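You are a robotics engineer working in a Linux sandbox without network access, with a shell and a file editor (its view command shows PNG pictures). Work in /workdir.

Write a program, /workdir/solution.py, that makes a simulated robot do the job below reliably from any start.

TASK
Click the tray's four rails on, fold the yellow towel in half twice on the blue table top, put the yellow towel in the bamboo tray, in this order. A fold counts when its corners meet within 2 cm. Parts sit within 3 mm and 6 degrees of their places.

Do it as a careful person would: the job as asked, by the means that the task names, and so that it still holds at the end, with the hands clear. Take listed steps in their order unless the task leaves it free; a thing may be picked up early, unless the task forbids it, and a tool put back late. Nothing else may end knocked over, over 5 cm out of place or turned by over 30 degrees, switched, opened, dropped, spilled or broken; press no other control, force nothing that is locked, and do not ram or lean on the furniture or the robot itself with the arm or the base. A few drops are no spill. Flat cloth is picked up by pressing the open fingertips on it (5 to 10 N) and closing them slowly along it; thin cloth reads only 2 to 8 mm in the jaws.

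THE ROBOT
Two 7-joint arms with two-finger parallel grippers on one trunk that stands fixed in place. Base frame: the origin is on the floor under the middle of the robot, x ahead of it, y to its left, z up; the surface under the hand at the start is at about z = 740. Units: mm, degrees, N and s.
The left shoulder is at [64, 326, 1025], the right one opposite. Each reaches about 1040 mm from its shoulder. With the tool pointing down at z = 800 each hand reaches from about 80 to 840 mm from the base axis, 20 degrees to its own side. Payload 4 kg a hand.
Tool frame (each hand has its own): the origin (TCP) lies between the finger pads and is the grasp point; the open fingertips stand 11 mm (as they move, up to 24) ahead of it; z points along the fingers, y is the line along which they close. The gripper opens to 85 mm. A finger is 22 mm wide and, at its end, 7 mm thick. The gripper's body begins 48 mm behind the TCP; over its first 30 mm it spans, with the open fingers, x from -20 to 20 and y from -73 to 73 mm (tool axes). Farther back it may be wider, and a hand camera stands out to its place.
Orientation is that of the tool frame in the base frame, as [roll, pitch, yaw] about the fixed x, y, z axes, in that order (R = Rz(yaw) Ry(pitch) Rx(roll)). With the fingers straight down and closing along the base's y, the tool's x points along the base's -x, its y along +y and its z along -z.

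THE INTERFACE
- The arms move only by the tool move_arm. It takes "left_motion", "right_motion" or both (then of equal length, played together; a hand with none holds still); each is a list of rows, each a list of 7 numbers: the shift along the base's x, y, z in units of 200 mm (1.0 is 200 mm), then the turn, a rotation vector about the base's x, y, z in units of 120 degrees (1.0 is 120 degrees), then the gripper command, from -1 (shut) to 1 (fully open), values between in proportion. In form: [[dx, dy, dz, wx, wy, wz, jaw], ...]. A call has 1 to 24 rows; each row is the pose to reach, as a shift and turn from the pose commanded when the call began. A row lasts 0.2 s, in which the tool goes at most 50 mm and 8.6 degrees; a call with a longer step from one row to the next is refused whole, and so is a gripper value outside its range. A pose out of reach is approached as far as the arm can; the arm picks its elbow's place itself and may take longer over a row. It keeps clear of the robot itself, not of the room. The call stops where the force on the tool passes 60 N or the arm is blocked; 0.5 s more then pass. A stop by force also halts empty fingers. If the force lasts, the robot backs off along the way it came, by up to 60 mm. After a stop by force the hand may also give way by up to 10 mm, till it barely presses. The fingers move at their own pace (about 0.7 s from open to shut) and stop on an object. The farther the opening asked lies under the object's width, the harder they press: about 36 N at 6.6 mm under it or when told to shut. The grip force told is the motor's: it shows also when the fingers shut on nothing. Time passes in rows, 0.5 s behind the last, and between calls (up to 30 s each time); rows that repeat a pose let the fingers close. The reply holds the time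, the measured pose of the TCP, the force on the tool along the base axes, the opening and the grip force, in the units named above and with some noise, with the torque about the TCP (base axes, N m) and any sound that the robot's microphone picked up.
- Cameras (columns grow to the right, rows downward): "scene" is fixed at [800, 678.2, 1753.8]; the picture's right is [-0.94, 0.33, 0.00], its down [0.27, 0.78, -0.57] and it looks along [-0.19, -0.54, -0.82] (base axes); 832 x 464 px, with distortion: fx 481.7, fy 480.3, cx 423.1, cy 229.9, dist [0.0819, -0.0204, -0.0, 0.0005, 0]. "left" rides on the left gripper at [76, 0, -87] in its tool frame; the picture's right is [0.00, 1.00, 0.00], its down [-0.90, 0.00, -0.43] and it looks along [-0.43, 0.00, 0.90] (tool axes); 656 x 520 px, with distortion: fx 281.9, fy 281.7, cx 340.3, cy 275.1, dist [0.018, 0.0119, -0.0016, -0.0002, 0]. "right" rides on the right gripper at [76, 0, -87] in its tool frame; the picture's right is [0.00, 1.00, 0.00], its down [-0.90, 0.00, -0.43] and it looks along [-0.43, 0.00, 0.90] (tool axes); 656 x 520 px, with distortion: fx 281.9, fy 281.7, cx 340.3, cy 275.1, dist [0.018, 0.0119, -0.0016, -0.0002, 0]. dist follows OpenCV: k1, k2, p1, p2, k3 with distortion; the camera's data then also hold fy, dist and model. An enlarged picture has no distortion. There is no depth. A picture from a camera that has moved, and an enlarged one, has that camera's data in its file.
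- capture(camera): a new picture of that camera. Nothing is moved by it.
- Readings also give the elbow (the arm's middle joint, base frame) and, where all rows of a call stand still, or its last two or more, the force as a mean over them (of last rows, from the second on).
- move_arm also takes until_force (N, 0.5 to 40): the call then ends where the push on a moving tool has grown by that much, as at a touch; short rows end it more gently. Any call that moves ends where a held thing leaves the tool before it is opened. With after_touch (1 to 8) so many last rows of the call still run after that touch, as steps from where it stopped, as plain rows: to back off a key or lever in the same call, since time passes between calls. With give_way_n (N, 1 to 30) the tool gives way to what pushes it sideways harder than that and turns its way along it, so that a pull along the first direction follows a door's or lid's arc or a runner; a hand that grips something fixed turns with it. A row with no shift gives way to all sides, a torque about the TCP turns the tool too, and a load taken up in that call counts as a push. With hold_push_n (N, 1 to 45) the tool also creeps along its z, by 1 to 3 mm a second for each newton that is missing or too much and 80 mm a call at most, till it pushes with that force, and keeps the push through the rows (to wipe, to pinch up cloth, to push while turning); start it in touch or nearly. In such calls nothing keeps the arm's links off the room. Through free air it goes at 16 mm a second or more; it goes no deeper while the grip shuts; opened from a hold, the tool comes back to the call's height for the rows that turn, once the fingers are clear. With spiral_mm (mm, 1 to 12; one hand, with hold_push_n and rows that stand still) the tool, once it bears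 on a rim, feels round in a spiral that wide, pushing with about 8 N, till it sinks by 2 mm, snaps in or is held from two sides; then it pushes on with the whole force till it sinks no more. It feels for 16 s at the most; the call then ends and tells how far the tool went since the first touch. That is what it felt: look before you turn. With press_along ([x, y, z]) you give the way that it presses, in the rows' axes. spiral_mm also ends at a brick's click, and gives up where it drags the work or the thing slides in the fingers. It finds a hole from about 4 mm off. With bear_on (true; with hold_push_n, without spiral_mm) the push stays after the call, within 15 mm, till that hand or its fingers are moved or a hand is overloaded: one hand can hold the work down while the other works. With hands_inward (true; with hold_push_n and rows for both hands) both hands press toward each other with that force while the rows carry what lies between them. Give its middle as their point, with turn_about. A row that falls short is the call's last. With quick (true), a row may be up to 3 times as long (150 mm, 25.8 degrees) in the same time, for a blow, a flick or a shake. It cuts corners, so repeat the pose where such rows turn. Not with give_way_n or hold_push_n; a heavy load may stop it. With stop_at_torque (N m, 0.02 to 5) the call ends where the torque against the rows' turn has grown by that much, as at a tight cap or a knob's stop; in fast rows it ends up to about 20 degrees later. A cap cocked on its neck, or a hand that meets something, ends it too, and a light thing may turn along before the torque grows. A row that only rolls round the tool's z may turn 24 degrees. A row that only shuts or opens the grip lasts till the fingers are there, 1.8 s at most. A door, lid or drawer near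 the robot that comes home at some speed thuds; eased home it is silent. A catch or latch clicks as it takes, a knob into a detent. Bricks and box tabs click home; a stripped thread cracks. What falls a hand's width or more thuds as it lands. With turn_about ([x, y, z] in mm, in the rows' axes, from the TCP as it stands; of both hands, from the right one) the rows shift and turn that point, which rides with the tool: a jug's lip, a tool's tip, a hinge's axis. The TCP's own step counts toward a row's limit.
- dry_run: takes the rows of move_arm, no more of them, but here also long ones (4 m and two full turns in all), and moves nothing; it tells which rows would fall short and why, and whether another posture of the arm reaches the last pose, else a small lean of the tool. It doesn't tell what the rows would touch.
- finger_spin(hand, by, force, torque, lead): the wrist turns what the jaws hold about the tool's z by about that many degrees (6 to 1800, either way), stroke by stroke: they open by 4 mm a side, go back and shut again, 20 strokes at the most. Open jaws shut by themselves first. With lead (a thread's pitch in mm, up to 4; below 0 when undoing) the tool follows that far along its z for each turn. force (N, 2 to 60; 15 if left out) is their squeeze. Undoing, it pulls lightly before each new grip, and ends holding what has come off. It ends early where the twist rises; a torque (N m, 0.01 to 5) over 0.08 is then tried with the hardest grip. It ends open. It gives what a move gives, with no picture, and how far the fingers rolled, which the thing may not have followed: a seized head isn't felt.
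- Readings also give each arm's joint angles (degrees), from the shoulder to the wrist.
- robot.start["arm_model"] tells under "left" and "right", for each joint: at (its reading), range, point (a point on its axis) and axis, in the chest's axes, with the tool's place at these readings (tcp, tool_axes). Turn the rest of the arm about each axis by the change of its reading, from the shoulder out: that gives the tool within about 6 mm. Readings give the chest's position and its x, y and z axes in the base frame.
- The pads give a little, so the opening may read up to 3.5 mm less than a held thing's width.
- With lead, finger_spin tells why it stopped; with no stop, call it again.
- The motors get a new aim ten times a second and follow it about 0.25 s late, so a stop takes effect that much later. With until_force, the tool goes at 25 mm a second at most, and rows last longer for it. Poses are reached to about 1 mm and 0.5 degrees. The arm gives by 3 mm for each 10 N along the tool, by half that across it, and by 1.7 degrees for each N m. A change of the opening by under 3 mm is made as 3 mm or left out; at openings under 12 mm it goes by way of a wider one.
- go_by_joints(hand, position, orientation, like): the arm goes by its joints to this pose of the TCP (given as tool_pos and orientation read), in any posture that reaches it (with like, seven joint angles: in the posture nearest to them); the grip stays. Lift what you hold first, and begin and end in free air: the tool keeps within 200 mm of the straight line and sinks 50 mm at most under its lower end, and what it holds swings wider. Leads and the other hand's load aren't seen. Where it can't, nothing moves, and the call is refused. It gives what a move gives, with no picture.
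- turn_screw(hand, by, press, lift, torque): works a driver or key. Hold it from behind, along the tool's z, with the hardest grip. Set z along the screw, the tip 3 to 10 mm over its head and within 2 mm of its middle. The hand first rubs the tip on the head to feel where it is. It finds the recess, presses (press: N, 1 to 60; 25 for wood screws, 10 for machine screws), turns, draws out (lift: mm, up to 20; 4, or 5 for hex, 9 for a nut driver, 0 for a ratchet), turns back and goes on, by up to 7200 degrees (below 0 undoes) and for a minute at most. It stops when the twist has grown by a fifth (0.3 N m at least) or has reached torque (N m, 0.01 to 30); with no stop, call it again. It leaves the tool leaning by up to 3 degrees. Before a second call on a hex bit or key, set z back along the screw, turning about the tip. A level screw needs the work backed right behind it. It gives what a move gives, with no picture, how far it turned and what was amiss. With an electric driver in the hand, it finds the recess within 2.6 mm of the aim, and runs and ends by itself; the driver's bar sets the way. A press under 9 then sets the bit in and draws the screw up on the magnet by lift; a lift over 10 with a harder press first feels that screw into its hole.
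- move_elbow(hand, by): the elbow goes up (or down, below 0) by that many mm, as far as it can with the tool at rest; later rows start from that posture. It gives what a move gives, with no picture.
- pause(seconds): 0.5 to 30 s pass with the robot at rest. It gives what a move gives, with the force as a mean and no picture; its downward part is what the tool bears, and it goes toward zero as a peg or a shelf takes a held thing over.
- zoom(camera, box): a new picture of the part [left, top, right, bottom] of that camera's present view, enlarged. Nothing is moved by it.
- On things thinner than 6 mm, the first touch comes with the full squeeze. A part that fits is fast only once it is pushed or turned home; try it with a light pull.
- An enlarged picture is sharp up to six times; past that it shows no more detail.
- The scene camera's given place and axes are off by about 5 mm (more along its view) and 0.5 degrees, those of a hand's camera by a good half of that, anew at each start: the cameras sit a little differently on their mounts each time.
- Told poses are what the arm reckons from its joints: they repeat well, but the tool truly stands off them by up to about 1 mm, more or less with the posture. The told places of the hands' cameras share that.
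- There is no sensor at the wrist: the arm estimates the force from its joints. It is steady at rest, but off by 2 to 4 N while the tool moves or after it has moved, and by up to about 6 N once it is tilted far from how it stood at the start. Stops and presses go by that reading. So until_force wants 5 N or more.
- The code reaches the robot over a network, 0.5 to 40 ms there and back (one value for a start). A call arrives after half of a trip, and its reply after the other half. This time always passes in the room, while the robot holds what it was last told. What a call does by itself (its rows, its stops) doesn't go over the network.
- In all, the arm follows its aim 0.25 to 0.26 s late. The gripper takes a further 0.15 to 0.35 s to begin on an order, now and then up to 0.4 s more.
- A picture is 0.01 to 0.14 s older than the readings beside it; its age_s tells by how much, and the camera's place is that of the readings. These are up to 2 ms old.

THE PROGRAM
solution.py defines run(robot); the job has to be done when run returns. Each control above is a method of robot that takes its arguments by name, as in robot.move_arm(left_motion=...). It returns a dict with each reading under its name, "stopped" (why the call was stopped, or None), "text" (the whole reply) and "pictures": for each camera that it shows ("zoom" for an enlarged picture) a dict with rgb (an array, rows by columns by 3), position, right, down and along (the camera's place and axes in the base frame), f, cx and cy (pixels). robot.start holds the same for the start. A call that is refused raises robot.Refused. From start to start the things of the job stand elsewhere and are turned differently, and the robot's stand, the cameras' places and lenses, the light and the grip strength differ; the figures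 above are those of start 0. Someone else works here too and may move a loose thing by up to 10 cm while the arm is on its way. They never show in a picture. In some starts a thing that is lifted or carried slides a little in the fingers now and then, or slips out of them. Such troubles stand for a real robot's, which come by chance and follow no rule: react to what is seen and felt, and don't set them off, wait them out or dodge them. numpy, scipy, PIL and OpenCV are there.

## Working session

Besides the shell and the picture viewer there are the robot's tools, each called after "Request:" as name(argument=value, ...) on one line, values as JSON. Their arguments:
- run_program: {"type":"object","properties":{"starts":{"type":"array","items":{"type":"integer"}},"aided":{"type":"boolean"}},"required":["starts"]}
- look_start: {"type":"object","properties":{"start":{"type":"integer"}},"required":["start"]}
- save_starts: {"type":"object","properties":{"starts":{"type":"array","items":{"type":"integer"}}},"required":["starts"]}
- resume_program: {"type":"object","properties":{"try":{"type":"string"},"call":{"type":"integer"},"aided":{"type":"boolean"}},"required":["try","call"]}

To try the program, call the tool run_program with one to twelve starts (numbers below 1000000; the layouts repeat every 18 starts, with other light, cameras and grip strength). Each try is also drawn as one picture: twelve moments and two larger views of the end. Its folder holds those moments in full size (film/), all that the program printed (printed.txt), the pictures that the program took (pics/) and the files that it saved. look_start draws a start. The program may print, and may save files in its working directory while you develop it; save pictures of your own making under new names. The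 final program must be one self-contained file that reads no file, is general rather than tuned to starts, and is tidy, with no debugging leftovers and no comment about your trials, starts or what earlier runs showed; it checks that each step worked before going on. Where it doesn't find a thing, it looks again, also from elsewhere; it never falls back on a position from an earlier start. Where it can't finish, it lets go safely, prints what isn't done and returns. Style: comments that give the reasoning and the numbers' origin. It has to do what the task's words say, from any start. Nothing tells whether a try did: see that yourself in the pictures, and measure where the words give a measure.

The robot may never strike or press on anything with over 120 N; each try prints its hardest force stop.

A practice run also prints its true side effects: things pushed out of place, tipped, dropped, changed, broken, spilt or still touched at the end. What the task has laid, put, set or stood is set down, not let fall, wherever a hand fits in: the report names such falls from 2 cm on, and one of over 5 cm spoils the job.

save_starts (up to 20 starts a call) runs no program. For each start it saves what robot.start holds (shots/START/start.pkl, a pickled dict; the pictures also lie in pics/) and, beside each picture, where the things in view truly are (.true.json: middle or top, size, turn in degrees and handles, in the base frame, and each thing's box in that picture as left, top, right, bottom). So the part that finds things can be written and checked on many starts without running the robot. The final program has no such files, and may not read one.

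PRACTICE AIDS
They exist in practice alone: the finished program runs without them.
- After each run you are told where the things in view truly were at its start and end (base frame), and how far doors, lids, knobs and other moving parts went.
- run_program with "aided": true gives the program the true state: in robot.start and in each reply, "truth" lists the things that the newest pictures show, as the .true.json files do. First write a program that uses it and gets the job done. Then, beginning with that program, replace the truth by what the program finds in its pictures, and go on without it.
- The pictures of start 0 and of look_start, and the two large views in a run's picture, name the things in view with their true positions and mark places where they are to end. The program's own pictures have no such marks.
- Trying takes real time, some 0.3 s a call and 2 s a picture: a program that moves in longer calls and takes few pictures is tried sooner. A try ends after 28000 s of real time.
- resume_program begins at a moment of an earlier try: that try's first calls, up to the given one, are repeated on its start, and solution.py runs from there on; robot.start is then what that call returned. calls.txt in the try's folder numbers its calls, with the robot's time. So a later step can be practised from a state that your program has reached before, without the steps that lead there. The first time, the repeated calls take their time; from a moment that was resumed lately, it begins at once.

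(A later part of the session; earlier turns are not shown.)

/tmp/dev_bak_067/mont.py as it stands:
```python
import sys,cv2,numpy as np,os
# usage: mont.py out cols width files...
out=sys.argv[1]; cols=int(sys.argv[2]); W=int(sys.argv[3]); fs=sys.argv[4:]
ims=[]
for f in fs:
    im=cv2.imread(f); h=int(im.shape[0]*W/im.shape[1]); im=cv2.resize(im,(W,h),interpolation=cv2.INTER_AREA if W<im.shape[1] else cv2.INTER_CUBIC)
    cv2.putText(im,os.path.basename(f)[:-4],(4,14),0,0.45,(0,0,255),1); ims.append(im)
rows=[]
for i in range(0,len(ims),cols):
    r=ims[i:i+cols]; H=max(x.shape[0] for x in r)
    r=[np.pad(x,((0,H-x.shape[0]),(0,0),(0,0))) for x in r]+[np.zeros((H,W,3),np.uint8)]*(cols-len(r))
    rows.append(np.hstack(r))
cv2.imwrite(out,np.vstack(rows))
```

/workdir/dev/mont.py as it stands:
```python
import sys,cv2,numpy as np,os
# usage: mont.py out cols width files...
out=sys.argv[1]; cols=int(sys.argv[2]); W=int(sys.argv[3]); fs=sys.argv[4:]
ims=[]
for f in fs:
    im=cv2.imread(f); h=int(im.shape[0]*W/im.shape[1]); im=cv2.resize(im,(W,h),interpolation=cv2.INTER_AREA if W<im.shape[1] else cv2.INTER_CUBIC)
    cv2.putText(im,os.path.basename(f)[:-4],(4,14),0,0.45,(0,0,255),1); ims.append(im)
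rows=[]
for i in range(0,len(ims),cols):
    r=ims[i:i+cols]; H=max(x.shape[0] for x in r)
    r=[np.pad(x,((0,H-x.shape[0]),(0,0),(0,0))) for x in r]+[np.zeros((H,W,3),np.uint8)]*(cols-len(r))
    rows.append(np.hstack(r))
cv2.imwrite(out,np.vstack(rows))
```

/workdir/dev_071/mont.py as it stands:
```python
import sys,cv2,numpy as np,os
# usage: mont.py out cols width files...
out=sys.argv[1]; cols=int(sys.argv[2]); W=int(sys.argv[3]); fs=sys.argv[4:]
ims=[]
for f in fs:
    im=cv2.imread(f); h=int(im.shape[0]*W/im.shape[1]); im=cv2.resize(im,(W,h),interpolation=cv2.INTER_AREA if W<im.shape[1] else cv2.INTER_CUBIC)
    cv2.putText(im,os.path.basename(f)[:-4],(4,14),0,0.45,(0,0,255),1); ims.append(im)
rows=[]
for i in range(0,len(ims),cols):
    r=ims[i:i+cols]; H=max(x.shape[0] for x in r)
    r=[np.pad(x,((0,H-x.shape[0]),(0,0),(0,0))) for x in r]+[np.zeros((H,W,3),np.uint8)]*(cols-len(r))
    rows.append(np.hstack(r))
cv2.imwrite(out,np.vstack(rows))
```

View /workdir/pics/m.png

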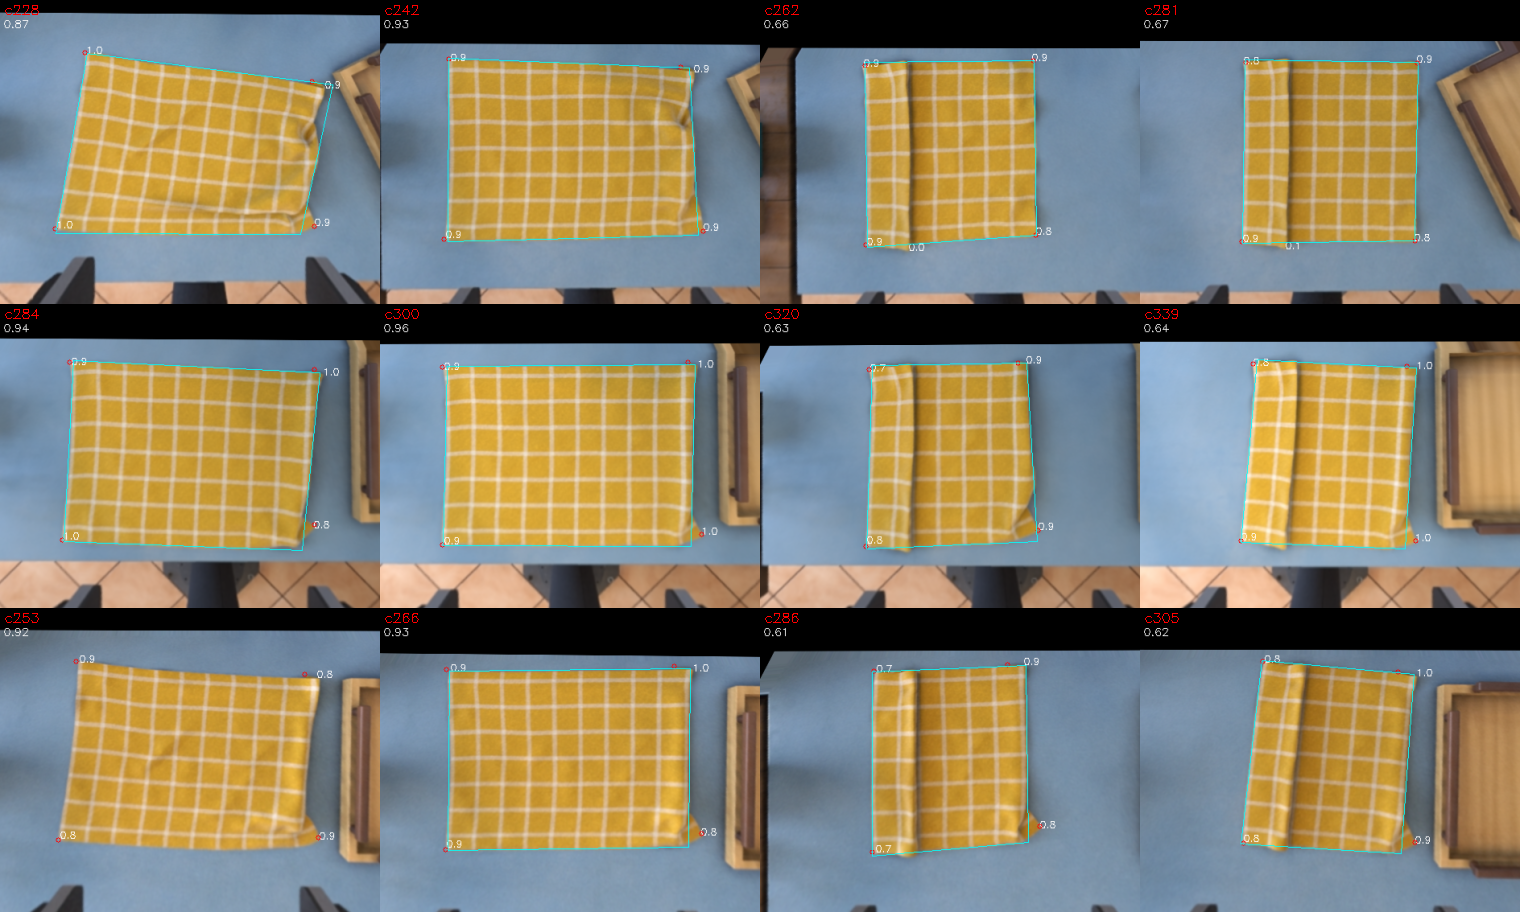

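```bash
cd /workdir; cat dev/an5.py; for s in 131 136 137 138; do echo == $s; sed -n '/SPREAD/,/IRON1/p' runs/073_start$s/log.txt | grep -v carried | cut -c1-230; done
```

```text
import re,sys,glob,json,numpy as np
C=lambda l:np.array(json.loads(re.search(r'\[\[.*?\]\]',l).group(0)),float)
fr=lambda a:np.array([[np.cos(np.radians(a)),np.sin(np.radians(a)),0],[-np.sin(np.radians(a)),np.cos(np.radians(a)),0],[0,0,1]])
S=lambda v:'(%3d %3d %3d)'%tuple(np.round(v))
A,B=sys.argv[2:4]
for d in sorted(glob.glob(f'/workdir/runs/{sys.argv[1]}_*')):
    if len(sys.argv)>4 and d.split('start')[-1] not in sys.argv[4:]: continue
    L=open(d+'/log.txt').read().split('\n'); order=None; on=False
    for i,l in enumerate(L):
        if 'TRIAL (' in l: held=C(L[i+1])[:,2]
        if 'FOLD1' in l:
            c=C(L[i-1]); o=np.argsort(c[:,1]); order=[*sorted(o[:2],key=lambda k:held[k]),*sorted(o[2:],key=lambda k:held[k])]
        if A in l: on=True; print(d[-8:])
        if B in l: on=False
        if on and ('DRAG' in l or 'CYCLE' in l): print(l)
        if on and 'tips' in l and order:
            c=C(l)[order]; t=C(l.split('tips')[1]); a=np.degrees(np.arctan2(*(t[0]-t[1])[1::-1])) if np.linalg.norm(t[0]-t[1])<300 else 0
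            r=(c-c[2])@fr(a).T
            print('  %-8s P2b-R %s P2t %s P1t %s P1b %s'%(l.split(']')[1].split('[')[0].strip(),S((c[2]-t[1])@fr(a).T),S(r[3]),S(r[1]),S(r[0])),'w',l.split(' w ')[1].split('tips')[0],'z',t[:,2],'top',l.split('top')[1])
== 131
[288 403s] SPREAD [447.2 316.  449.3 311.4] [2.6 5.1 5.5 8.4] 15.2
[296 413s]   pinched [[391,224,1],[388,-182,1],[698,-192,3],[702,214,2]] (406 310 406 311 517 505) w 2.90 5.20 tips [[683,214,1],[412,221,2]] top 17
[296 413s]    corners ([701.3 255.8] [391.4 258.9])
[306 432s]    corners ([419.1 270.8] [418.7 -20.7])
[310 437s] TRIAL (0.90 0.00) crease (1.50 -2.50)
[311 437s]   at C [[505,-22,54],[422,-18,6],[419,291,1],[506,289,55]] (96 309 102 311 329 322) w 2.30 2.30 tips [[507,271,55],[506,-1,55]] top 70
[314 440s]   open [[411,-7,1],[422,-19,6],[419,291,1],[431,297,1]] (17 310 13 305 298 316) w 43.9 44.5 tips [[444,276,31],[444,5,31]] top 19
[318 442s]   off [[411,-7,1],[422,-19,6],[419,291,1],[431,297,1]] (17 310 13 305 298 316) w 43.9 44.5 tips [[444,276,112],[443,5,112]] top 19
[323 446s] see 0.52 [[411,-7,741],[422,-19,746],[419,291,741],[431,297,741]] (17 310 13 305 298 316) 0.51 759
[323 446s] FOLD1 [322.  232.5 326.6 213. ] [ 5.1 13.9 13.9  6.4] 3.61
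[348 477s] see 0.52 [[400,-8,741],[428,-24,746],[402,290,741],[407,300,741]] (33 315 11 308 298 325) 0.51 759
[348 477s] IRON1 [316.9 229.7 328.9 217.9] [ 4.5  7.3 11.2 10.2] 1.28
== 136
[232 328s] SPREAD [453.4 310.3 446.5 315.2] [2.9 3.8 4.9 3.1] 9.34
[240 338s]   pinched [[394,214,13],[394,-192,1],[708,-199,2],[702,207,2]] (406 314 406 308 519 504) w 2.30 4.10 tips [[688,207,1],[410,214,1]] top 17
[240 338s]    corners ([704.3 250.2] [390.1 252.1])
[250 357s]    corners ([426.8 293.5] [423.  -20.6])
[254 362s] TRIAL (0.90 0.00) crease (-1.50 -11.5)
[255 362s]   at C [[512,-17,67],[425,-20,4],[425,292,1],[513,291,55]] (107 312 103 308 328 327) w 2.30 2.90 tips [[514,277,55],[511,0,54]] top 70
[260 368s]    corners ([421.4 294.7] [429.1 -21.8])
[264 374s] TRIAL (0.87 -5.00) crease (-2.50 2.50)
[265 374s]   at C [[518,-23,69],[431,-21,4],[420,292,1],[509,284,54]] (109 313 104 307 337 319) w 2.30 2.90 tips [[510,271,54],[517,-6,56]] top 71
[268 377s]   open [[429,-9,18],[431,-21,4],[418,292,1],[433,295,2]] (19 313 15 304 302 316) w 44.1 44.4 tips [[446,281,32],[454,4,31]] top 18
[272 380s]   off [[429,-9,18],[431,-21,4],[418,292,1],[433,295,2]] (19 313 15 304 302 316) w 44.1 44.4 tips [[446,282,112],[454,4,111]] top 18
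[277 383s] see 0.52 [[429,-9,758],[431,-21,744],[418,292,741],[433,295,742]] (19 313 15 304 302 316) 0.51 758
[277 383s] FOLD1 [319.4 229.3 324.9 221.8] [ 7.6 10.7 10.7  7.6] 14.1
[302 411s] see 0.51 [[420,-12,747],[434,-24,744],[421,294,741],[428,297,742]] (19 318 8 309 306 321) 0.51 755
[302 411s] IRON1 [317.3 227.1 321.8 227.2] [8.3 5.8 6.7 8.3] 2.80
== 137
[190 284s] SPREAD [447.5 307.2 449.4 309.8] [4.3 2.6 4.5 4.5] 8.25
[198 294s]   pinched [[398,220,15],[395,-186,1],[702,-181,2],[693,217,7]] (406 307 398 295 503 501) w 2.30 7.40 tips [[678,216,1],[405,217,2]] top 24
[198 294s]    corners ([694.5 258.5] [383.7 255. ])
[208 312s]    corners ([450.6 280.6] [440.6 -24. ])
[212 317s] TRIAL (0.90 0.00) crease (-9.50 -9.50)
[213 317s]   at C [[527,-12,69],[442,-23,4],[451,282,1],[539,282,62]] (108 305 107 294 311 325) w 2.30 2.70 tips [[539,269,55],[527,-4,56]] top 78
[218 324s]    corners ([449.3 280.9] [447.4 -25.2])
[222 329s] TRIAL (0.85 0.00) crease (-9.50 1.50)
[223 329s]   at C [[534,-13,69],[448,-24,4],[449,282,1],[538,281,62]] (108 306 108 294 314 323) w 2.30 2.70 tips [[537,267,55],[535,-5,55]] top 78
[228 335s]    corners ([449.5 281. ] [447.7 -24.8])
[232 339s] TRIAL (0.83 5.50) crease (-0.50 0.50)
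[233 339s]   at C [[536,-8,69],[448,-24,4],[449,282,1],[537,287,60]] (111 306 106 295 310 328) w 2.30 2.70 tips [[536,274,54],[536,1,55]] top 77
[236 342s]   open [[449,-11,11],[449,-25,4],[447,283,1],[461,290,3]] (16 308 16 301 294 315) w 44.5 44.1 tips [[475,274,31],[473,1,32]] top 18
[240 344s]   off [[449,-11,11],[449,-25,4],[447,283,1],[461,290,3]] (16 308 16 301 294 315) w 44.5 44.1 tips [[474,275,112],[473,1,112]] top 18
[245 348s] see 0.51 [[449,-11,751],[449,-25,744],[447,283,741],[461,290,743]] (16 308 16 301 294 315) 0.50 758
[245 348s] FOLD1 [320.8 226.  327.1 220.9] [ 3.7 15.3 15.3  5.1] 1.79
[270 375s] see 0.52 [[437,-11,748],[443,-27,744],[439,284,741],[442,290,741]] (18 311 7 301 295 317) 0.50 758
[270 375s] IRON1 [320.2 225.7 322.2 228.1] [4.2 7.8 7.8 4.9] 6.17
== 138
[305 419s] SPREAD [441.2 311.6 456.3 315.1] [3.3 5.8 6.8 6.8] 13.4
[313 429s]   pinched [[378,211,4],[385,-193,1],[698,-197,1],[684,206,22]] (404 313 404 307 519 499) w 2.30 5.90 tips [[667,205,1],[398,212,1]] top 22
[313 429s]    corners ([683.5 246.9] [377.4 250. ])
[323 448s]    corners ([445.1 310.3] [428.1   0.6])
[327 453s] TRIAL (0.90 0.00) crease (1.50 -13.5)
[328 453s]   at C [[516,3,63],[430,1,4],[444,311,1],[532,306,76]] (104 310 116 304 322 330) w 2.30 2.30 tips [[532,290,55],[516,21,56]] top 76
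[333 459s]    corners ([433.4 310.2] [446.4   0.1])
[337 464s] TRIAL (0.87 -7.50) crease (-1.50 -1.50)
[338 464s]   at C [[534,-5,62],[449,0,4],[431,311,1],[522,297,75]] (103 312 118 303 338 314) w 2.30 2.30 tips [[522,282,54],[534,13,54]] top 75
[341 467s]   open [[455,4,10],[450,1,5],[425,312,1],[432,310,13]] (8 312 14 307 310 310) w 44.6 43.9 tips [[459,296,32],[472,27,31]] top 15
[345 469s]   off [[455,4,10],[450,1,5],[425,312,1],[432,310,13]] (8 312 14 307 310 310) w 44.6 43.9 tips [[459,296,111],[471,26,112]] top 15
[350 472s] see 0.52 [[455,4,750],[450,1,745],[425,312,741],[432,310,753]] (8 312 14 307 310 310) 0.51 755
[350 472s] FOLD1 [324.9 226.  317.1 228.7] [3.9 3.9 5.1 5.1] 0.66
[375 501s] see 0.52 [[445,2,745],[447,-1,745],[421,311,741],[425,310,748]] (4 313 8 309 310 312) 0.51 750
[375 501s] IRON1 [322.  227.4 315.1 228.2] [2.9 2.8 3.4 3.4] 0.62
```

```bash
cd /workdir; f=""; for s in 131 136 137 138; do for n in $(grep -E "FOLD1|IRON1" runs/073_start$s/log.txt | sed 's/^\[\([0-9]*\) .*/\1/'); do f="$f runs/073_start$s/c$(printf %03d $n).png"; done; done; python3 dev/mont.py pics/m.png 4 470 $f
```

```text
(no output)
```

View /workdir/pics/m.png

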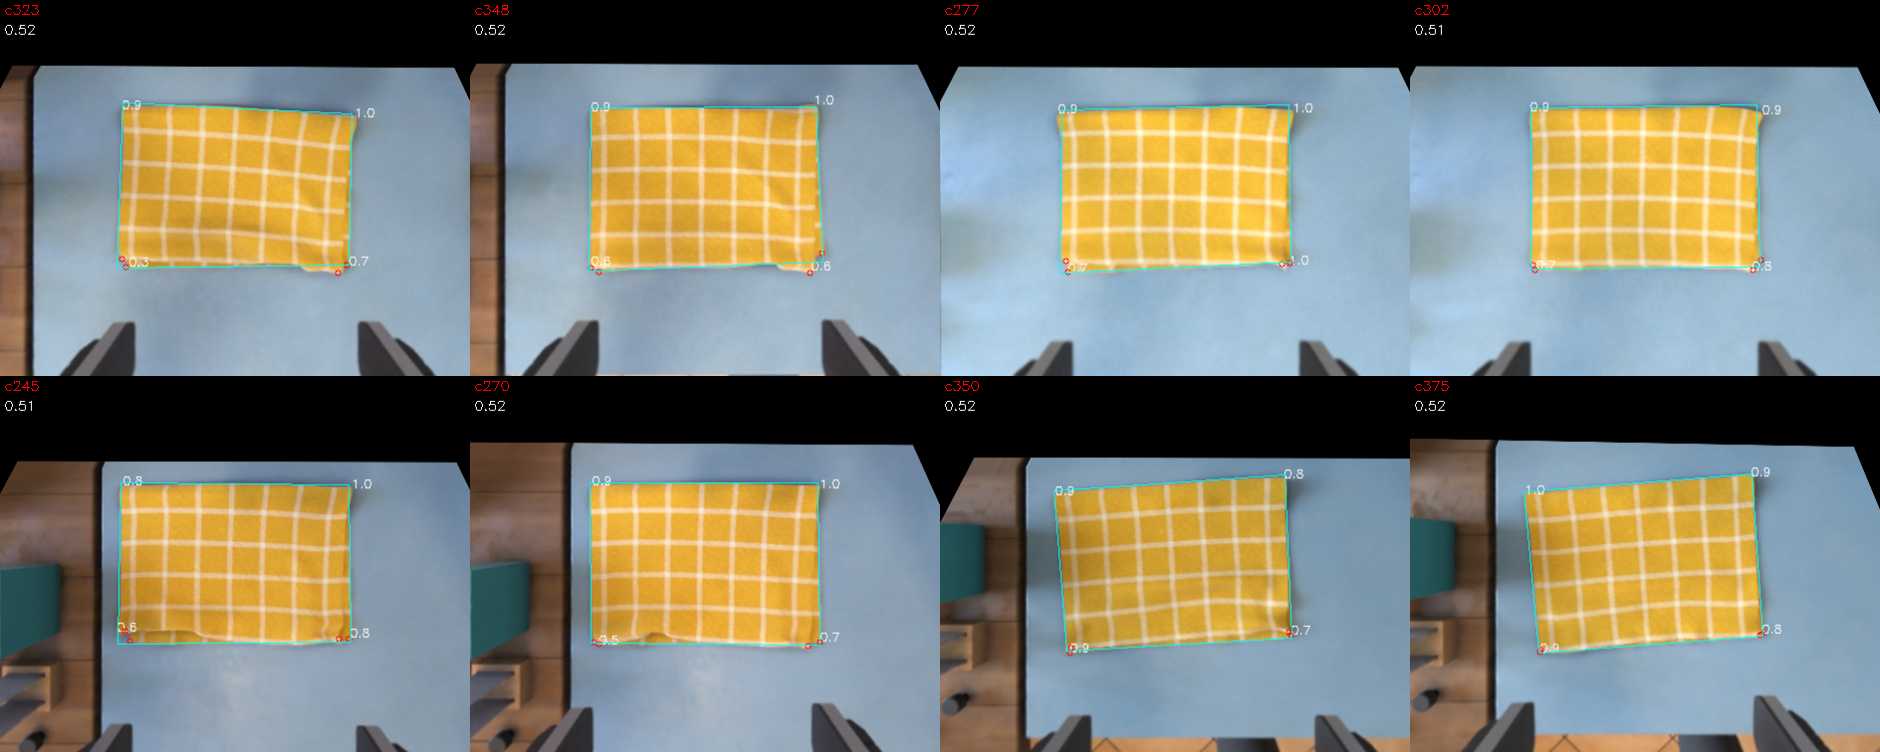

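```bash
cd /workdir; diff <(sed -n '/^def unroll/,$p' dev_071/towelwork.py) <(sed -n '/^def unroll/,$p' dev/towelwork.py) | grep '^<' ; for d in runs/071_*; do echo $d $(sed -n '/RAILS DONE/,/SPREAD/p' $d/log.txt | grep -E " see |unroll|PRINT|RAILS|SPREAD" | sed -E 's/.*RAILS DONE ([0-9]+).*/L\1/; s/.* see ([0-9.]+) .*/\1/; s/.*< unroll.* side ([0-9]).*/U\1/; s/.*PRINT.*/!/; s/.*SPREAD/S/' | tr '\n' ' '); done
```

```text
<         plan = plan_slide(bench, [[(a + b) / 2 + s * along + depth * inward for depth in (70, 190)] for s in spots])
<     drawn, unrolled, before = np.zeros(4), np.zeros(4), 0.0
<             if tucked and 0.8 < cloth.area < before + 0.08:
<                 k = np.argmax(shape.faults + np.maximum(np.roll(short, 1), np.roll(short, -1)) / 2 - 15 * unrolled)
<                 unrolled[k] += 1
<                 drawn[:], before = 0, 0.0
<                 unroll(bench, cloth, shape, k)
<                 before = cloth.area
runs/071_start100 L10 0.24 0.52 0.92 0.95 U3 0.77 1.00 S [451.1 309.6 450.1 313.6] [3.3 3.4 4. 4. ] 2.90
runs/071_start101 L11 0.23 0.55 0.99 S [453.5 307.5 448.1 312.6] [3.8 4.3 3.4 3.8] 0.74
runs/071_start103 L13 0.23 0.56 0.91 0.92 U3 0.69 0.94 0.94 U3 0.68 0.94 0.94 U1 0.69 0.94 0.95 U2 0.82 0.95 0.95 U3 0.69 0.95 0.95 U0 0.69 0.92 0.94 U1 0.69 0.95 S',S.lengths,S.faults,S.skew)
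runs/071_start104 L14 0.23 0.40 0.44 ! 0.53 0.55 0.58 0.67 0.80 0.85 U3 0.69 0.97 1.00 S [446.5 314.7 452.5 314.4] [5.1 5.1 6.4 6.4] 9.37
runs/071_start106 L16 0.25 0.40 0.64 0.76 1.00 S [447.9 316.4 450.8 309.8] [7.8 7.8 3.3 3.3] 5.35
runs/071_start107 L17 0.22 0.51 0.72 0.81 0.82 U3 0.63 0.85 0.99 1.00 U2 0.90 1.01 S [455.8 310.9 452.4 316.5] [4.3 4.3 5.3 3.6] 2.10
runs/071_start108 L0 0.22 0.45 0.50 0.54 0.55 0.63 0.88 0.93 U3 0.75 0.97 0.98 U1 0.72 0.98 0.98 S [434.5 317.3 440.6 313.3] [4.2 4.4 4.4 7.1] 3.03
runs/071_start110 L2 0.22 0.48 0.90 1.00 S [457.5 311.4 447.8 312.9] [7.1 7.1 6.3 5.5] 3.88
runs/071_start96 L6 0.23 0.43 0.90 0.92 U3 0.68 0.94 0.94 U1 0.70 0.92 0.95 U3 0.69 0.95 0.94 U2 0.93 0.92 ! 0.92 0.93 U3 0.71 0.99 1.01 S [453.7 316.1 446.6 314.7] [5.6 5.6 5.8 5.8] 9.74
runs/071_start97 L7 0.23 0.47 0.72 0.87 0.96 0.98 U3 0.75 1.00 S [451.6 309.3 451.2 315.7] [6.1 3.6 3.8 6.1] 13.8
runs/071_start98 L8 0.23 0.51 0.89 0.92 U3 0.74 1.00 S [453.7 310.9 450.6 311.4] [5.1 2.9 3.2 5.1] 9.07
runs/071_start99 L9 0.22 0.56 0.90 0.92 U3 0.75 0.93 0.93 U1 0.68 0.93 0.94 U3 0.73 0.96 0.99 U0 0.92 1.00 S [452.9 315.8 443.1 314.6] [6.6 4.7 4.4 6.6] 0.94
```

```bash
cd /workdir; for d in runs/073_* runs/072_*; do echo $d $(sed -n '/RAILS DONE/,/SPREAD/p' $d/log.txt | grep -E " see |unroll|shake_out|PRINT|RAILS|SPREAD" | sed -E 's/.*RAILS DONE ([0-9]+).*/L\1/; s/.* see ([0-9.]+) .*/\1/; s/.*< unroll.* side ([0-9]).*/U\1/; s/.*< shake_out.* side ([0-9]).*/K\1/; s/.*PRINT.*/!/; s/.*SPREAD/S/' | head -14 | tr '\n' ' '); done; cat /tmp/u.py
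```

```text
runs/073_start129 L3 0.23 0.45 0.87 0.93 K1 0.66 0.67 0.68 0.68 0.68 K1 0.65 0.66
runs/073_start130 L4 0.21 0.40 0.91 0.95 U1 0.74 1.00 1.00 K2 0.51 0.51 0.51 0.50
runs/073_start131 L5 0.25 0.52 0.68 0.87 0.98 1.00 S [447.2 316. 449.3 311.4] [2.6 5.1 5.5 8.4] 15.2
runs/073_start132 L6 0.22 0.46 0.71 0.89 0.92 K1 0.62 0.62 0.63 0.62 0.63 K1 0.40
runs/073_start133 L7 0.23 0.45 0.69 0.85 0.94 0.96 K1 0.63 0.64 0.68 0.68 0.67 K1
runs/073_start134 L8 0.23 0.52 0.90 0.94 K2 0.40 0.38 0.38 0.37 0.37 K2 0.40 !
runs/073_start135 L9 0.23 0.55 0.89 0.92 K1 0.58 0.60 0.59 0.60 0.60 ! 0.59 0.59
runs/073_start136 L10 0.23 0.52 0.88 0.96 1.00 S [453.4 310.3 446.5 315.2] [2.9 3.8 4.9 3.1] 9.34
runs/073_start137 L11 0.22 0.53 0.98 S [447.5 307.2 449.4 309.8] [4.3 2.6 4.5 4.5] 8.25
runs/073_start138 L12 0.22 0.42 0.60 0.74 0.85 1.00 1.00 S [441.2 311.6 456.3 315.1] [3.3 5.8 6.8 6.8] 13.4
runs/073_start139 L13 0.23 0.57 0.92 0.93 K1 0.61 0.62 0.62 0.62 0.62 ! 0.53 0.56
runs/073_start140 L14 0.22 0.39 0.47 0.59 0.56 0.69 0.69 0.71 0.76 0.97 0.99 K2 0.50
runs/072_start103 L13 0.23 0.58 0.90 0.91 [277 362s] unrolled [[376,205,2],[405,-35,2],[618,-154,1],[688,191,1]] (242 244 352 312 433 362) w 0.00 2.90 tips [[664,32,10],[446,51,12]] top 35 U3 0.64 0.75 0.95 0.95 [330 434s] unrolled [[391,93,8],[395,-143,1],[702,-113,1],[705,91,11]] (236 308 204 314 373 389) w 2.00 2.00 tips [[656,30,10],[437,33,11]] top 26 U1 0.56
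runs/072_start111 L3 0.23 0.51 0.85 0.92 [305 416s] unrolled [[362,226,1],[396,-20,1],[518,-164,1],[676,202,1]] (248 189 399 315 420 357) w 0.00 2.30 tips [[643,5,7],[434,68,12]] top 31 U3 0.66 0.64 0.70 0.79 0.92 0.99 [403 550s] unrolled [[508,178,17],[513,-159,13],[651,-189,1],[654,258,1]] (337 142 447 167 394 440) w 2.00 2.00 tips [[613,144,12],[602,-77,11]] top 40
runs/072_start112 L4 0.21 0.46 0.67 0.84 0.88 [293 402s] unrolled [[366,107,2],[382,-53,13],[565,-205,2],[641,116,1]] (161 238 330 275 370 309) w 0.00 2.10 tips [[641,21,8],[422,11,11]] top 29 U3 0.62 0.78 0.88 0.90 [355 486s] unrolled [[371,87,3],[398,-149,1],[713,-128,1],[681,99,1]] (238 316 229 310 404 376) w 2.10 2.10 tips [[646,-7,10],[427,-19,9]] top 25 U1
runs/072_start113 L5 0.25 0.58 0.83 0.89 [228 324s] unrolled [[550,252,7],[494,-123,6],[603,-189,6],[647,257,1]] (379 127 448 97 444 410) w 1.90 1.90 tips [[624,147,14],[608,-73,13]] top 36 U2 0.34 0.34 0.35 0.38 0.38 0.41 0.41
runs/072_start114 L6 0.23 0.47 0.88 0.91 [255 341s] unrolled [[384,221,1],[395,-19,6],[681,-38,4],[698,197,1]] (240 287 236 315 394 372) w 2.00 3.60 tips [[643,52,9],[425,73,14]] top 32 U3 0.54 0.55 0.55 0.55 0.55 0.55 0.55
runs/072_start115 L7 0.23 ! 0.43 0.87 0.92 [279 377s] unrolled [[370,222,1],[398,-26,14],[571,-150,1],[682,208,1]] (250 213 375 312 423 368) w 0.00 2.50 tips [[655,43,9],[435,53,11]] top 32 U3 0.66 0.77 0.96 0.96 [332 449s] unrolled [[389,97,12],[394,-146,1],[702,-155,1],[700,93,12]] (243 308 248 311 402 388) w 2.00 2.00 tips [[656,32,9],[437,34,12]] top 27 U1
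runs/072_start116 L8 0.23 0.52 0.88 0.96 0.99 S [445.8 312.9 447.6 312.2] [7.3 4.5 5.2 7.3] 7.94
runs/072_start117 L9 0.23 0.54 0.91 0.93 ! 0.89 0.93 [271 391s] unrolled [[378,193,1],[395,-62,10],[594,-170,1],[693,181,1]] (256 227 365 315 422 385) w 0.00 1.90 tips [[657,24,10],[439,32,14]] top 29 U3 0.67 0.77 0.96 0.96
runs/072_start119 L11 0.23 0.55 0.99 S [449.5 307.7 448.6 311.2] [5.9 3.1 5.6 5.9] 6.41
runs/072_start120 L12 0.22 0.42 0.52 0.62 ! 0.62 ! 0.62 ! 0.62 0.79 0.89 0.98
runs/072_start122 L14 0.22 0.39 0.57 0.65 0.68 0.73 ! 0.73 ! 0.73 ! 0.73 0.70
runs/072_start124 L16 0.25 0.47 0.68 0.71 ! 0.71 0.86 0.87 [290 426s] unrolled [[440,211,1],[442,-36,1],[732,-78,11],[751,165,1]] (247 293 244 314 411 369) w 1.60 2.30 tips [[715,13,9],[498,53,13]] top 34 U3 0.55 0.77 1.00
import re,glob,sys
out=[]
for d in sorted(glob.glob(f'/workdir/runs/{sys.argv[1]}_*')):
    L=open(d+'/log.txt').read().split('\n'); S=[(i,int(l[1:].split()[0])) for i,l in enumerate(L) if ' see ' in l]
    for i,l in enumerate(L):
        if '< unroll' in l:
            a=[n for j,n in S if j<i][-1]; b=[n for j,n in S if j>i]
            w=L[i-1].split(' w ')[1].split(' tips')[0] if ' w ' in L[i-1] else ''
            print(d[-3:],a,b[:2],l.split('None')[1],w,file=sys.stderr)
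            if b and d[-3:] in sys.argv[2:]: out+=[f'{d}/c{a:03d}.png',f'{d}/c{b[0]:03d}.png']
print(' '.join(out))
```

```bash
cd /workdir; python3 dev/mont.py pics/m.png 5 380 $(ls runs/071_start103/c*.png | sed -n 3,12p) $(ls runs/071_start96/c*.png | sed -n '4,6p;17,19p') $(ls runs/071_start98/c*.png | sed -n 3,6p); sed -n '/RAILS DONE/,/SPREAD/p' runs/071_start103/log.txt | grep -E " see |unroll" | head -12 | cut -c1-150;  sed -n '/RAILS DONE/,/SPREAD/p' runs/071_start98/log.txt | grep -E " see |unroll" | head -12 | cut -c1-150
```

```text
[214 283s] see 0.23 [[458,59,741],[455,-84,741],[633,-103,741],[579,87,741]] (143 179 198 124 238 211) 0.22 809
[227 304s] see 0.56 [[448,91,741],[465,-92,741],[707,-178,741],[689,231,741]] (184 257 409 279 373 393) 0.54 790
[239 321s] see 0.91 [[394,252,741],[409,-197,741],[688,-165,741],[708,224,741]] (449 281 390 315 510 516) 0.90 758
[251 335s] see 0.92 [[393,250,741],[426,-191,741],[708,-153,741],[707,243,741]] (442 285 396 314 512 517) 0.91 759
[262 354s] < unroll None side 3 [ 3.8  6.1  8.1 28.1] [424.5 313.9 404.1 307.8]
[265 357s] see 0.69 [[394,261,741],[426,-75,741],[705,-35,741],[707,243,741]] (338 282 278 314 429 424) 0.67 773
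[281 376s] see 0.94 [[404,247,741],[411,-201,741],[704,-167,741],[717,226,741]] (448 295 393 314 511 525) 0.92 756
[295 396s] see 0.94 [[393,256,741],[428,-188,741],[718,-138,741],[709,256,741]] (445 294 394 316 511 525) 0.92 756
[306 411s] < unroll None side 3 [ 2.7  4.1  6.1 21.7] [422.1 312.9 418.2 312.1]
[309 414s] see 0.68 [[394,258,741],[427,-70,741],[716,-15,741],[708,256,741]] (330 294 271 314 422 430) 0.67 773
[325 435s] see 0.94 [[414,248,741],[411,-201,741],[704,-169,741],[728,222,741]] (449 295 392 315 508 529) 0.93 756
[339 453s] see 0.94 [[391,255,741],[434,-189,741],[721,-134,741],[708,257,741]] (446 292 391 317 510 523) 0.92 756
[254 340s] see 0.23 [[502,7,741],[504,-134,741],[683,-153,741],[628,37,741]] (141 180 198 130 242 211) 0.22 808
[268 360s] see 0.51 [[456,39,741],[504,-116,741],[709,-187,741],[689,223,741]] (162 217 410 297 339 386) 0.49 795
[280 377s] see 0.89 [[385,244,741],[412,-194,741],[658,-186,741],[699,213,743]] (439 246 401 316 509 498) 0.87 765
[294 394s] see 0.92 [[384,256,741],[416,-180,741],[677,-169,741],[701,251,742]] (437 261 421 317 516 517) 0.90 766
[305 409s] < unroll None side 3 [ 3.   3.8 22.  22. ] [427.4 318.2 433.3 290.9]
[308 412s] see 0.74 [[385,259,741],[384,-67,741],[685,-79,741],[701,251,743]] (326 301 330 316 452 449) 0.72 775
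[324 432s] see 1.00 [[384,253,741],[389,-196,741],[701,-200,741],[701,252,743]] (449 312 452 317 553 546) 0.98 748
```

View /workdir/pics/m.png

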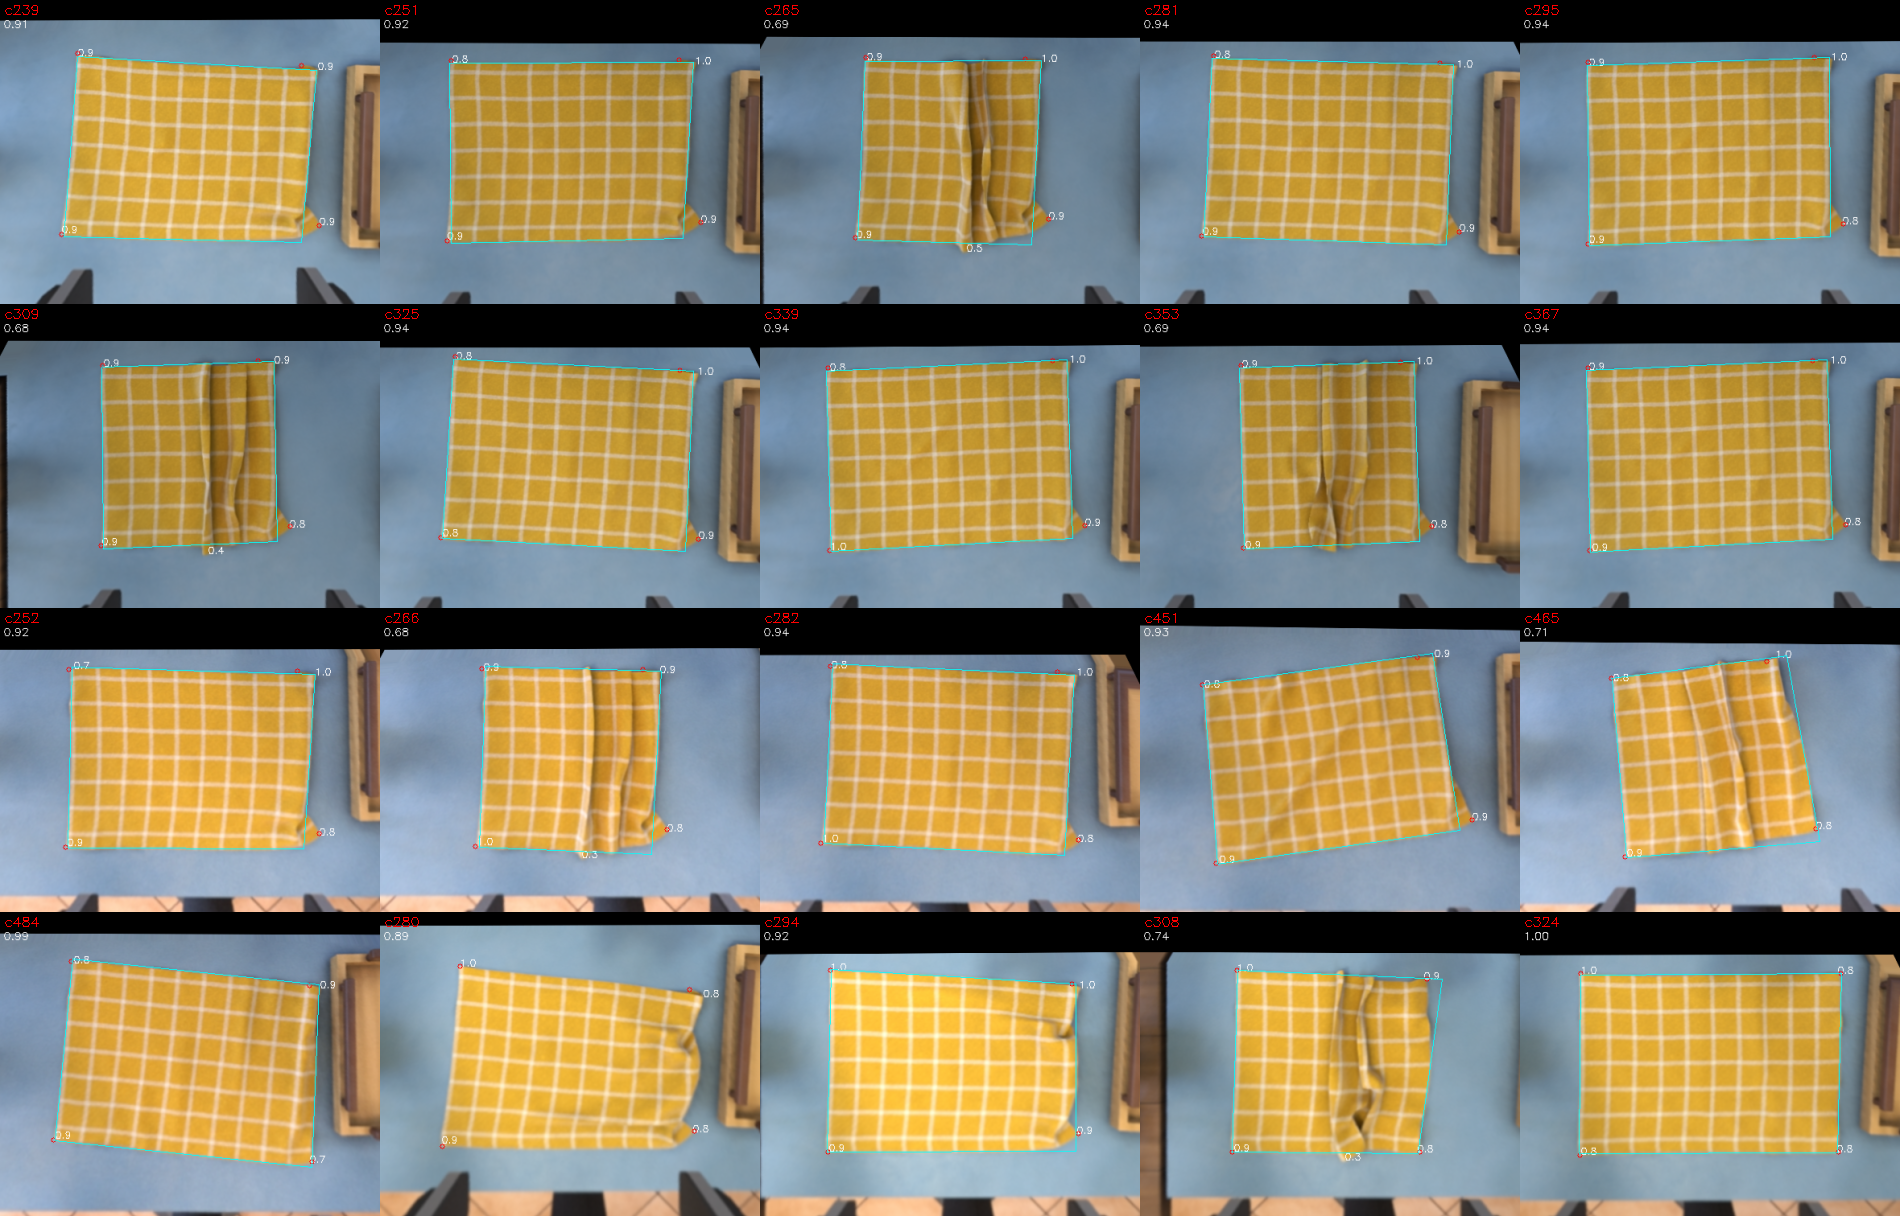

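```bash
cd /workdir; for d in runs/071_* runs/072_* runs/073_*; do sed -n '/RAILS DONE/,$p' $d/log.txt | grep -E "STOP|PRINT|REACH" | sed "s/^/${d#runs\/} /" | cut -c1-190; done | grep -v "Trying again, because stopped"
```

```text
071_start104 [232 348s]   STOP stopped in row 11 (right hand): the arm was blocked (hand on the other arm) None
071_start96 [421 539s]   STOP stopped in row 14 (left hand): the arm was blocked (arm near the other arm) None
072_start115 [234 314s]   STOP stopped in row 14 (left hand): the force on the tool passed its limit at 60 N (the readings are from after the stop) None
072_start117 [237 329s]   STOP stopped in row 10 (left hand): the held thing left the tool None
072_start119 [391 514s]   STOP stopped in row 4 (right hand): the held thing left the tool None
072_start120 [285 389s]   STOP stopped in row 12 (left hand): the force on the tool passed its limit at 68 N (the readings are from after the stop) (hand on the other arm) None
072_start120 [295 399s]   STOP stopped in row 13 (right hand): the force on the tool passed its limit at 60 N (the readings are from after the stop) None
072_start120 [308 411s]   STOP stopped in row 12 (left hand): the force on the tool passed its limit at 66 N (the readings are from after the stop) (hand on the other arm) None
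072_start122 [252 357s]   STOP stopped in row 13 (left hand): the arm was blocked (arm near the other arm) None
072_start122 [266 377s]   STOP stopped in row 13 (left hand): the arm was blocked (arm near the other arm) None
072_start122 [280 396s]   STOP stopped in row 13 (left hand): the arm was blocked (arm near the other arm) None
072_start122 [391 562s]   STOP stopped in row 5 (left hand): the held thing left the tool None
072_start124 [246 354s]   STOP stopped in row 13 (left hand): the arm was blocked (arm near the other arm) None
073_start130 [443 610s]   STOP stopped in row 10 (right hand): the arm was blocked (hand on the other arm) None
073_start131 [394 533s]   REACH (left_joint angles: [23.0, 29.5, -4.1, 90.5, -1.0, 61.8, 55.6] left hand out of reach, approached as far as the arm can: row 12 (row 12: the arm would meet th
073_start132 [590 813s]   STOP stopped in row 8 (right hand): the force on the tool passed its limit at 62 N (the readings are from after the stop) (hand on the other arm) None
073_start133 [616 857s] PRINT Trying again, because the fingers missed the cloth
073_start134 [352 479s]   STOP stopped in row 9 (right hand): the force on the tool passed its limit at 64 N (the readings are from after the stop) (hand on the other arm) None
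073_start134 [410 547s]   STOP stopped in row 10 (right hand): the force on the tool passed its limit at 60 N (the readings are from after the stop) (hand on the other arm) None
073_start134 [482 647s] PRINT Trying again, because the fingers missed the cloth
073_start134 [556 745s] PRINT Trying again, because the fingers missed the cloth
073_start135 [329 462s] PRINT Trying again, because the fingers missed the cloth
073_start135 [417 582s] PRINT Trying again, because the fingers missed the cloth
073_start135 [421 590s]   STOP stopped in row 4 (right hand): the arm was blocked (hand on the other arm) None
073_start139 [366 507s]   STOP stopped in row 5 (left hand): the held thing left the tool None
073_start139 [455 627s]   STOP stopped in row 4 (left hand): the arm was blocked (hand on the other arm) None
073_start139 [455 627s]   REACH (left_joint angles: [-28.8, 81.7, -95.9, 106.7, 81.2, 93.0, 8.1] left hand out of reach, approached as far as the arm can: row 4 (row 4: the arm would meet th
```

```bash
cd /workdir; for x in "071_start104 232" "071_start96 421" "072_start115 234" "072_start120 285" "072_start120 295" "072_start122 252" "072_start124 246"; do set -- $x; echo == $x; awk -v n=$2 '$1>=n-6 && $1<=n' runs/$1/joints.txt | cut -c1-200; done; grep -E "^ *(28[0-9]|29[0-5])" runs/072_start120/calls.txt | cut -c1-200 | head -20
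```

```text
== 071_start104 232
228 move_arm 344 [790, 200, 882] [10, 70, -1, 17, 2, 87, 59] [450, 267, 1170] [611, 131, 882] [38, 71, -13, 15, 12, 93, 70] [375, -89, 1166]
230 move_arm 346 [791, 202, 773] [10, 73, -2, 30, 2, 71, 58] [457, 268, 1149] [611, 130, 772] [37, 73, -12, 30, 12, 75, 68] [384, -91, 1149]
231 move_arm 348 [792, 202, 766] [9, 73, -2, 30, 2, 70, 59] [459, 270, 1145] [611, 131, 768] [37, 73, -12, 31, 12, 75, 67] [384, -91, 1148]
232 move_arm 352 [796, 246, 770] [6, 72, -2, 33, 2, 69, 61] [458, 294, 1156] [544, 198, 768] [46, 74, -11, 29, 12, 77, 58] [346, -45, 1142]
== 071_start96 421
417 move_arm 539 [400, 400, 1020] [-19, 8, -8, 104, 1, 69, 10] [110, 353, 1442] [545, -12, 1137] [32, 37, -2, 37, 2, 102, -34] [278, -197, 1359]
421 move_arm 545 [705, 126, 891] [3, 74, -81, 36, 73, 98, 59] [462, 321, 1150] [516, 149, 899] [42, 57, -14, 43, 12, 81, 19] [327, -100, 1254]
== 072_start115 234
230 move_arm 310 [684, 68, 882] [25, 60, 8, 38, -6, 82, -30] [393, 181, 1234] [716, -110, 882] [21, 64, 12, 29, -11, 88, -5] [416, -201, 1207]
232 move_arm 312 [685, 69, 772] [25, 66, 7, 46, -7, 69, -29] [411, 175, 1196] [715, -109, 771] [22, 69, 11, 39, -10, 73, -4] [428, -190, 1174]
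233 move_arm 314 [685, 68, 766] [25, 66, 7, 46, -7, 68, -29] [412, 174, 1194] [717, -109, 766] [22, 70, 11, 39, -11, 72, -4] [429, -190, 1171]
234 move_arm 317 [711, 206, 766] [13, 64, 6, 51, -6, 65, -18] [430, 251, 1209] [718, -164, 767] [17, 66, 10, 46, -10, 68, 1] [430, -220, 1192]
== 072_start120 285
281 move_arm 389 [400, 400, 1021] [5, 7, 19, 104, -2, 69, 14] [114, 331, 1442] [484, 81, 1137] [47, 40, 12, 33, -8, 104, -41] [247, -136, 1348]
285 move_arm 392 [511, 115, 922] [17, 31, -7, 90, -3, 57, 56] [265, 272, 1387] [426, 14, 988] [44, 23, 5, 90, -7, 59, -6] [181, -221, 1413]
== 072_start120 295
289 move_arm 396 [513, 122, 923] [18, 31, -6, 89, -2, 58, 54] [266, 269, 1387] [426, -129, 988] [34, 18, 8, 96, -3, 66, 6] [171, -262, 1425]
291 move_arm 399 [399, 419, 1020] [0, 7, 17, 104, -2, 69, 18] [116, 336, 1442] [498, 100, 1069] [48, 47, 11, 31, -8, 103, -41] [272, -107, 1312]
295 move_arm 403 [528, 88, 925] [19, 32, -9, 86, 1, 56, 53] [275, 262, 1380] [408, 36, 947] [45, 29, 2, 87, -7, 61, -4] [208, -191, 1394]
== 072_start122 252
248 move_arm 357 [400, 401, 1020] [-9, 8, 3, 104, -1, 69, 12] [114, 344, 1442] [566, 35, 1133] [39, 42, 13, 28, -10, 102, -32] [284, -155, 1335]
252 move_arm 363 [729, 222, 890] [-6, 73, -80, 35, 72, 98, 62] [459, 379, 1151] [480, 234, 898] [53, 66, 0, 22, 0, 92, 25] [294, -25, 1195]
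== 072_start124 246
240 move_arm 351 [764, 242, 845] [7, 70, 2, 22, -2, 88, -11] [454, 285, 1165] [764, -186, 844] [14, 70, 10, 24, -10, 85, -5] [445, -244, 1171]
242 move_arm 354 [402, 400, 1020] [-10, 8, 2, 103, 0, 69, 12] [114, 345, 1442] [576, 54, 1067] [39, 49, 11, 28, -8, 100, -34] [309, -134, 1301]
246 move_arm 360 [746, 253, 892] [-4, 72, -68, 27, 62, 96, 61] [456, 369, 1161] [490, 220, 894] [52, 65, -2, 24, 2, 90, 34] [301, -34, 1201]
280 388.3 s dry_run
281 389.2 s move_arm
282 389.3 s capture
283 389.5 s dry_run
284 389.5 s dry_run
285 392.4 s move_arm
286 393.7 s move_arm
287 395.1 s move_arm
288 395.1 s dry_run
289 396.4 s move_arm
290 396.5 s dry_run
291 399.2 s move_arm
292 399.3 s capture
293 399.6 s dry_run
294 399.6 s dry_run
295 402.6 s move_arm
```

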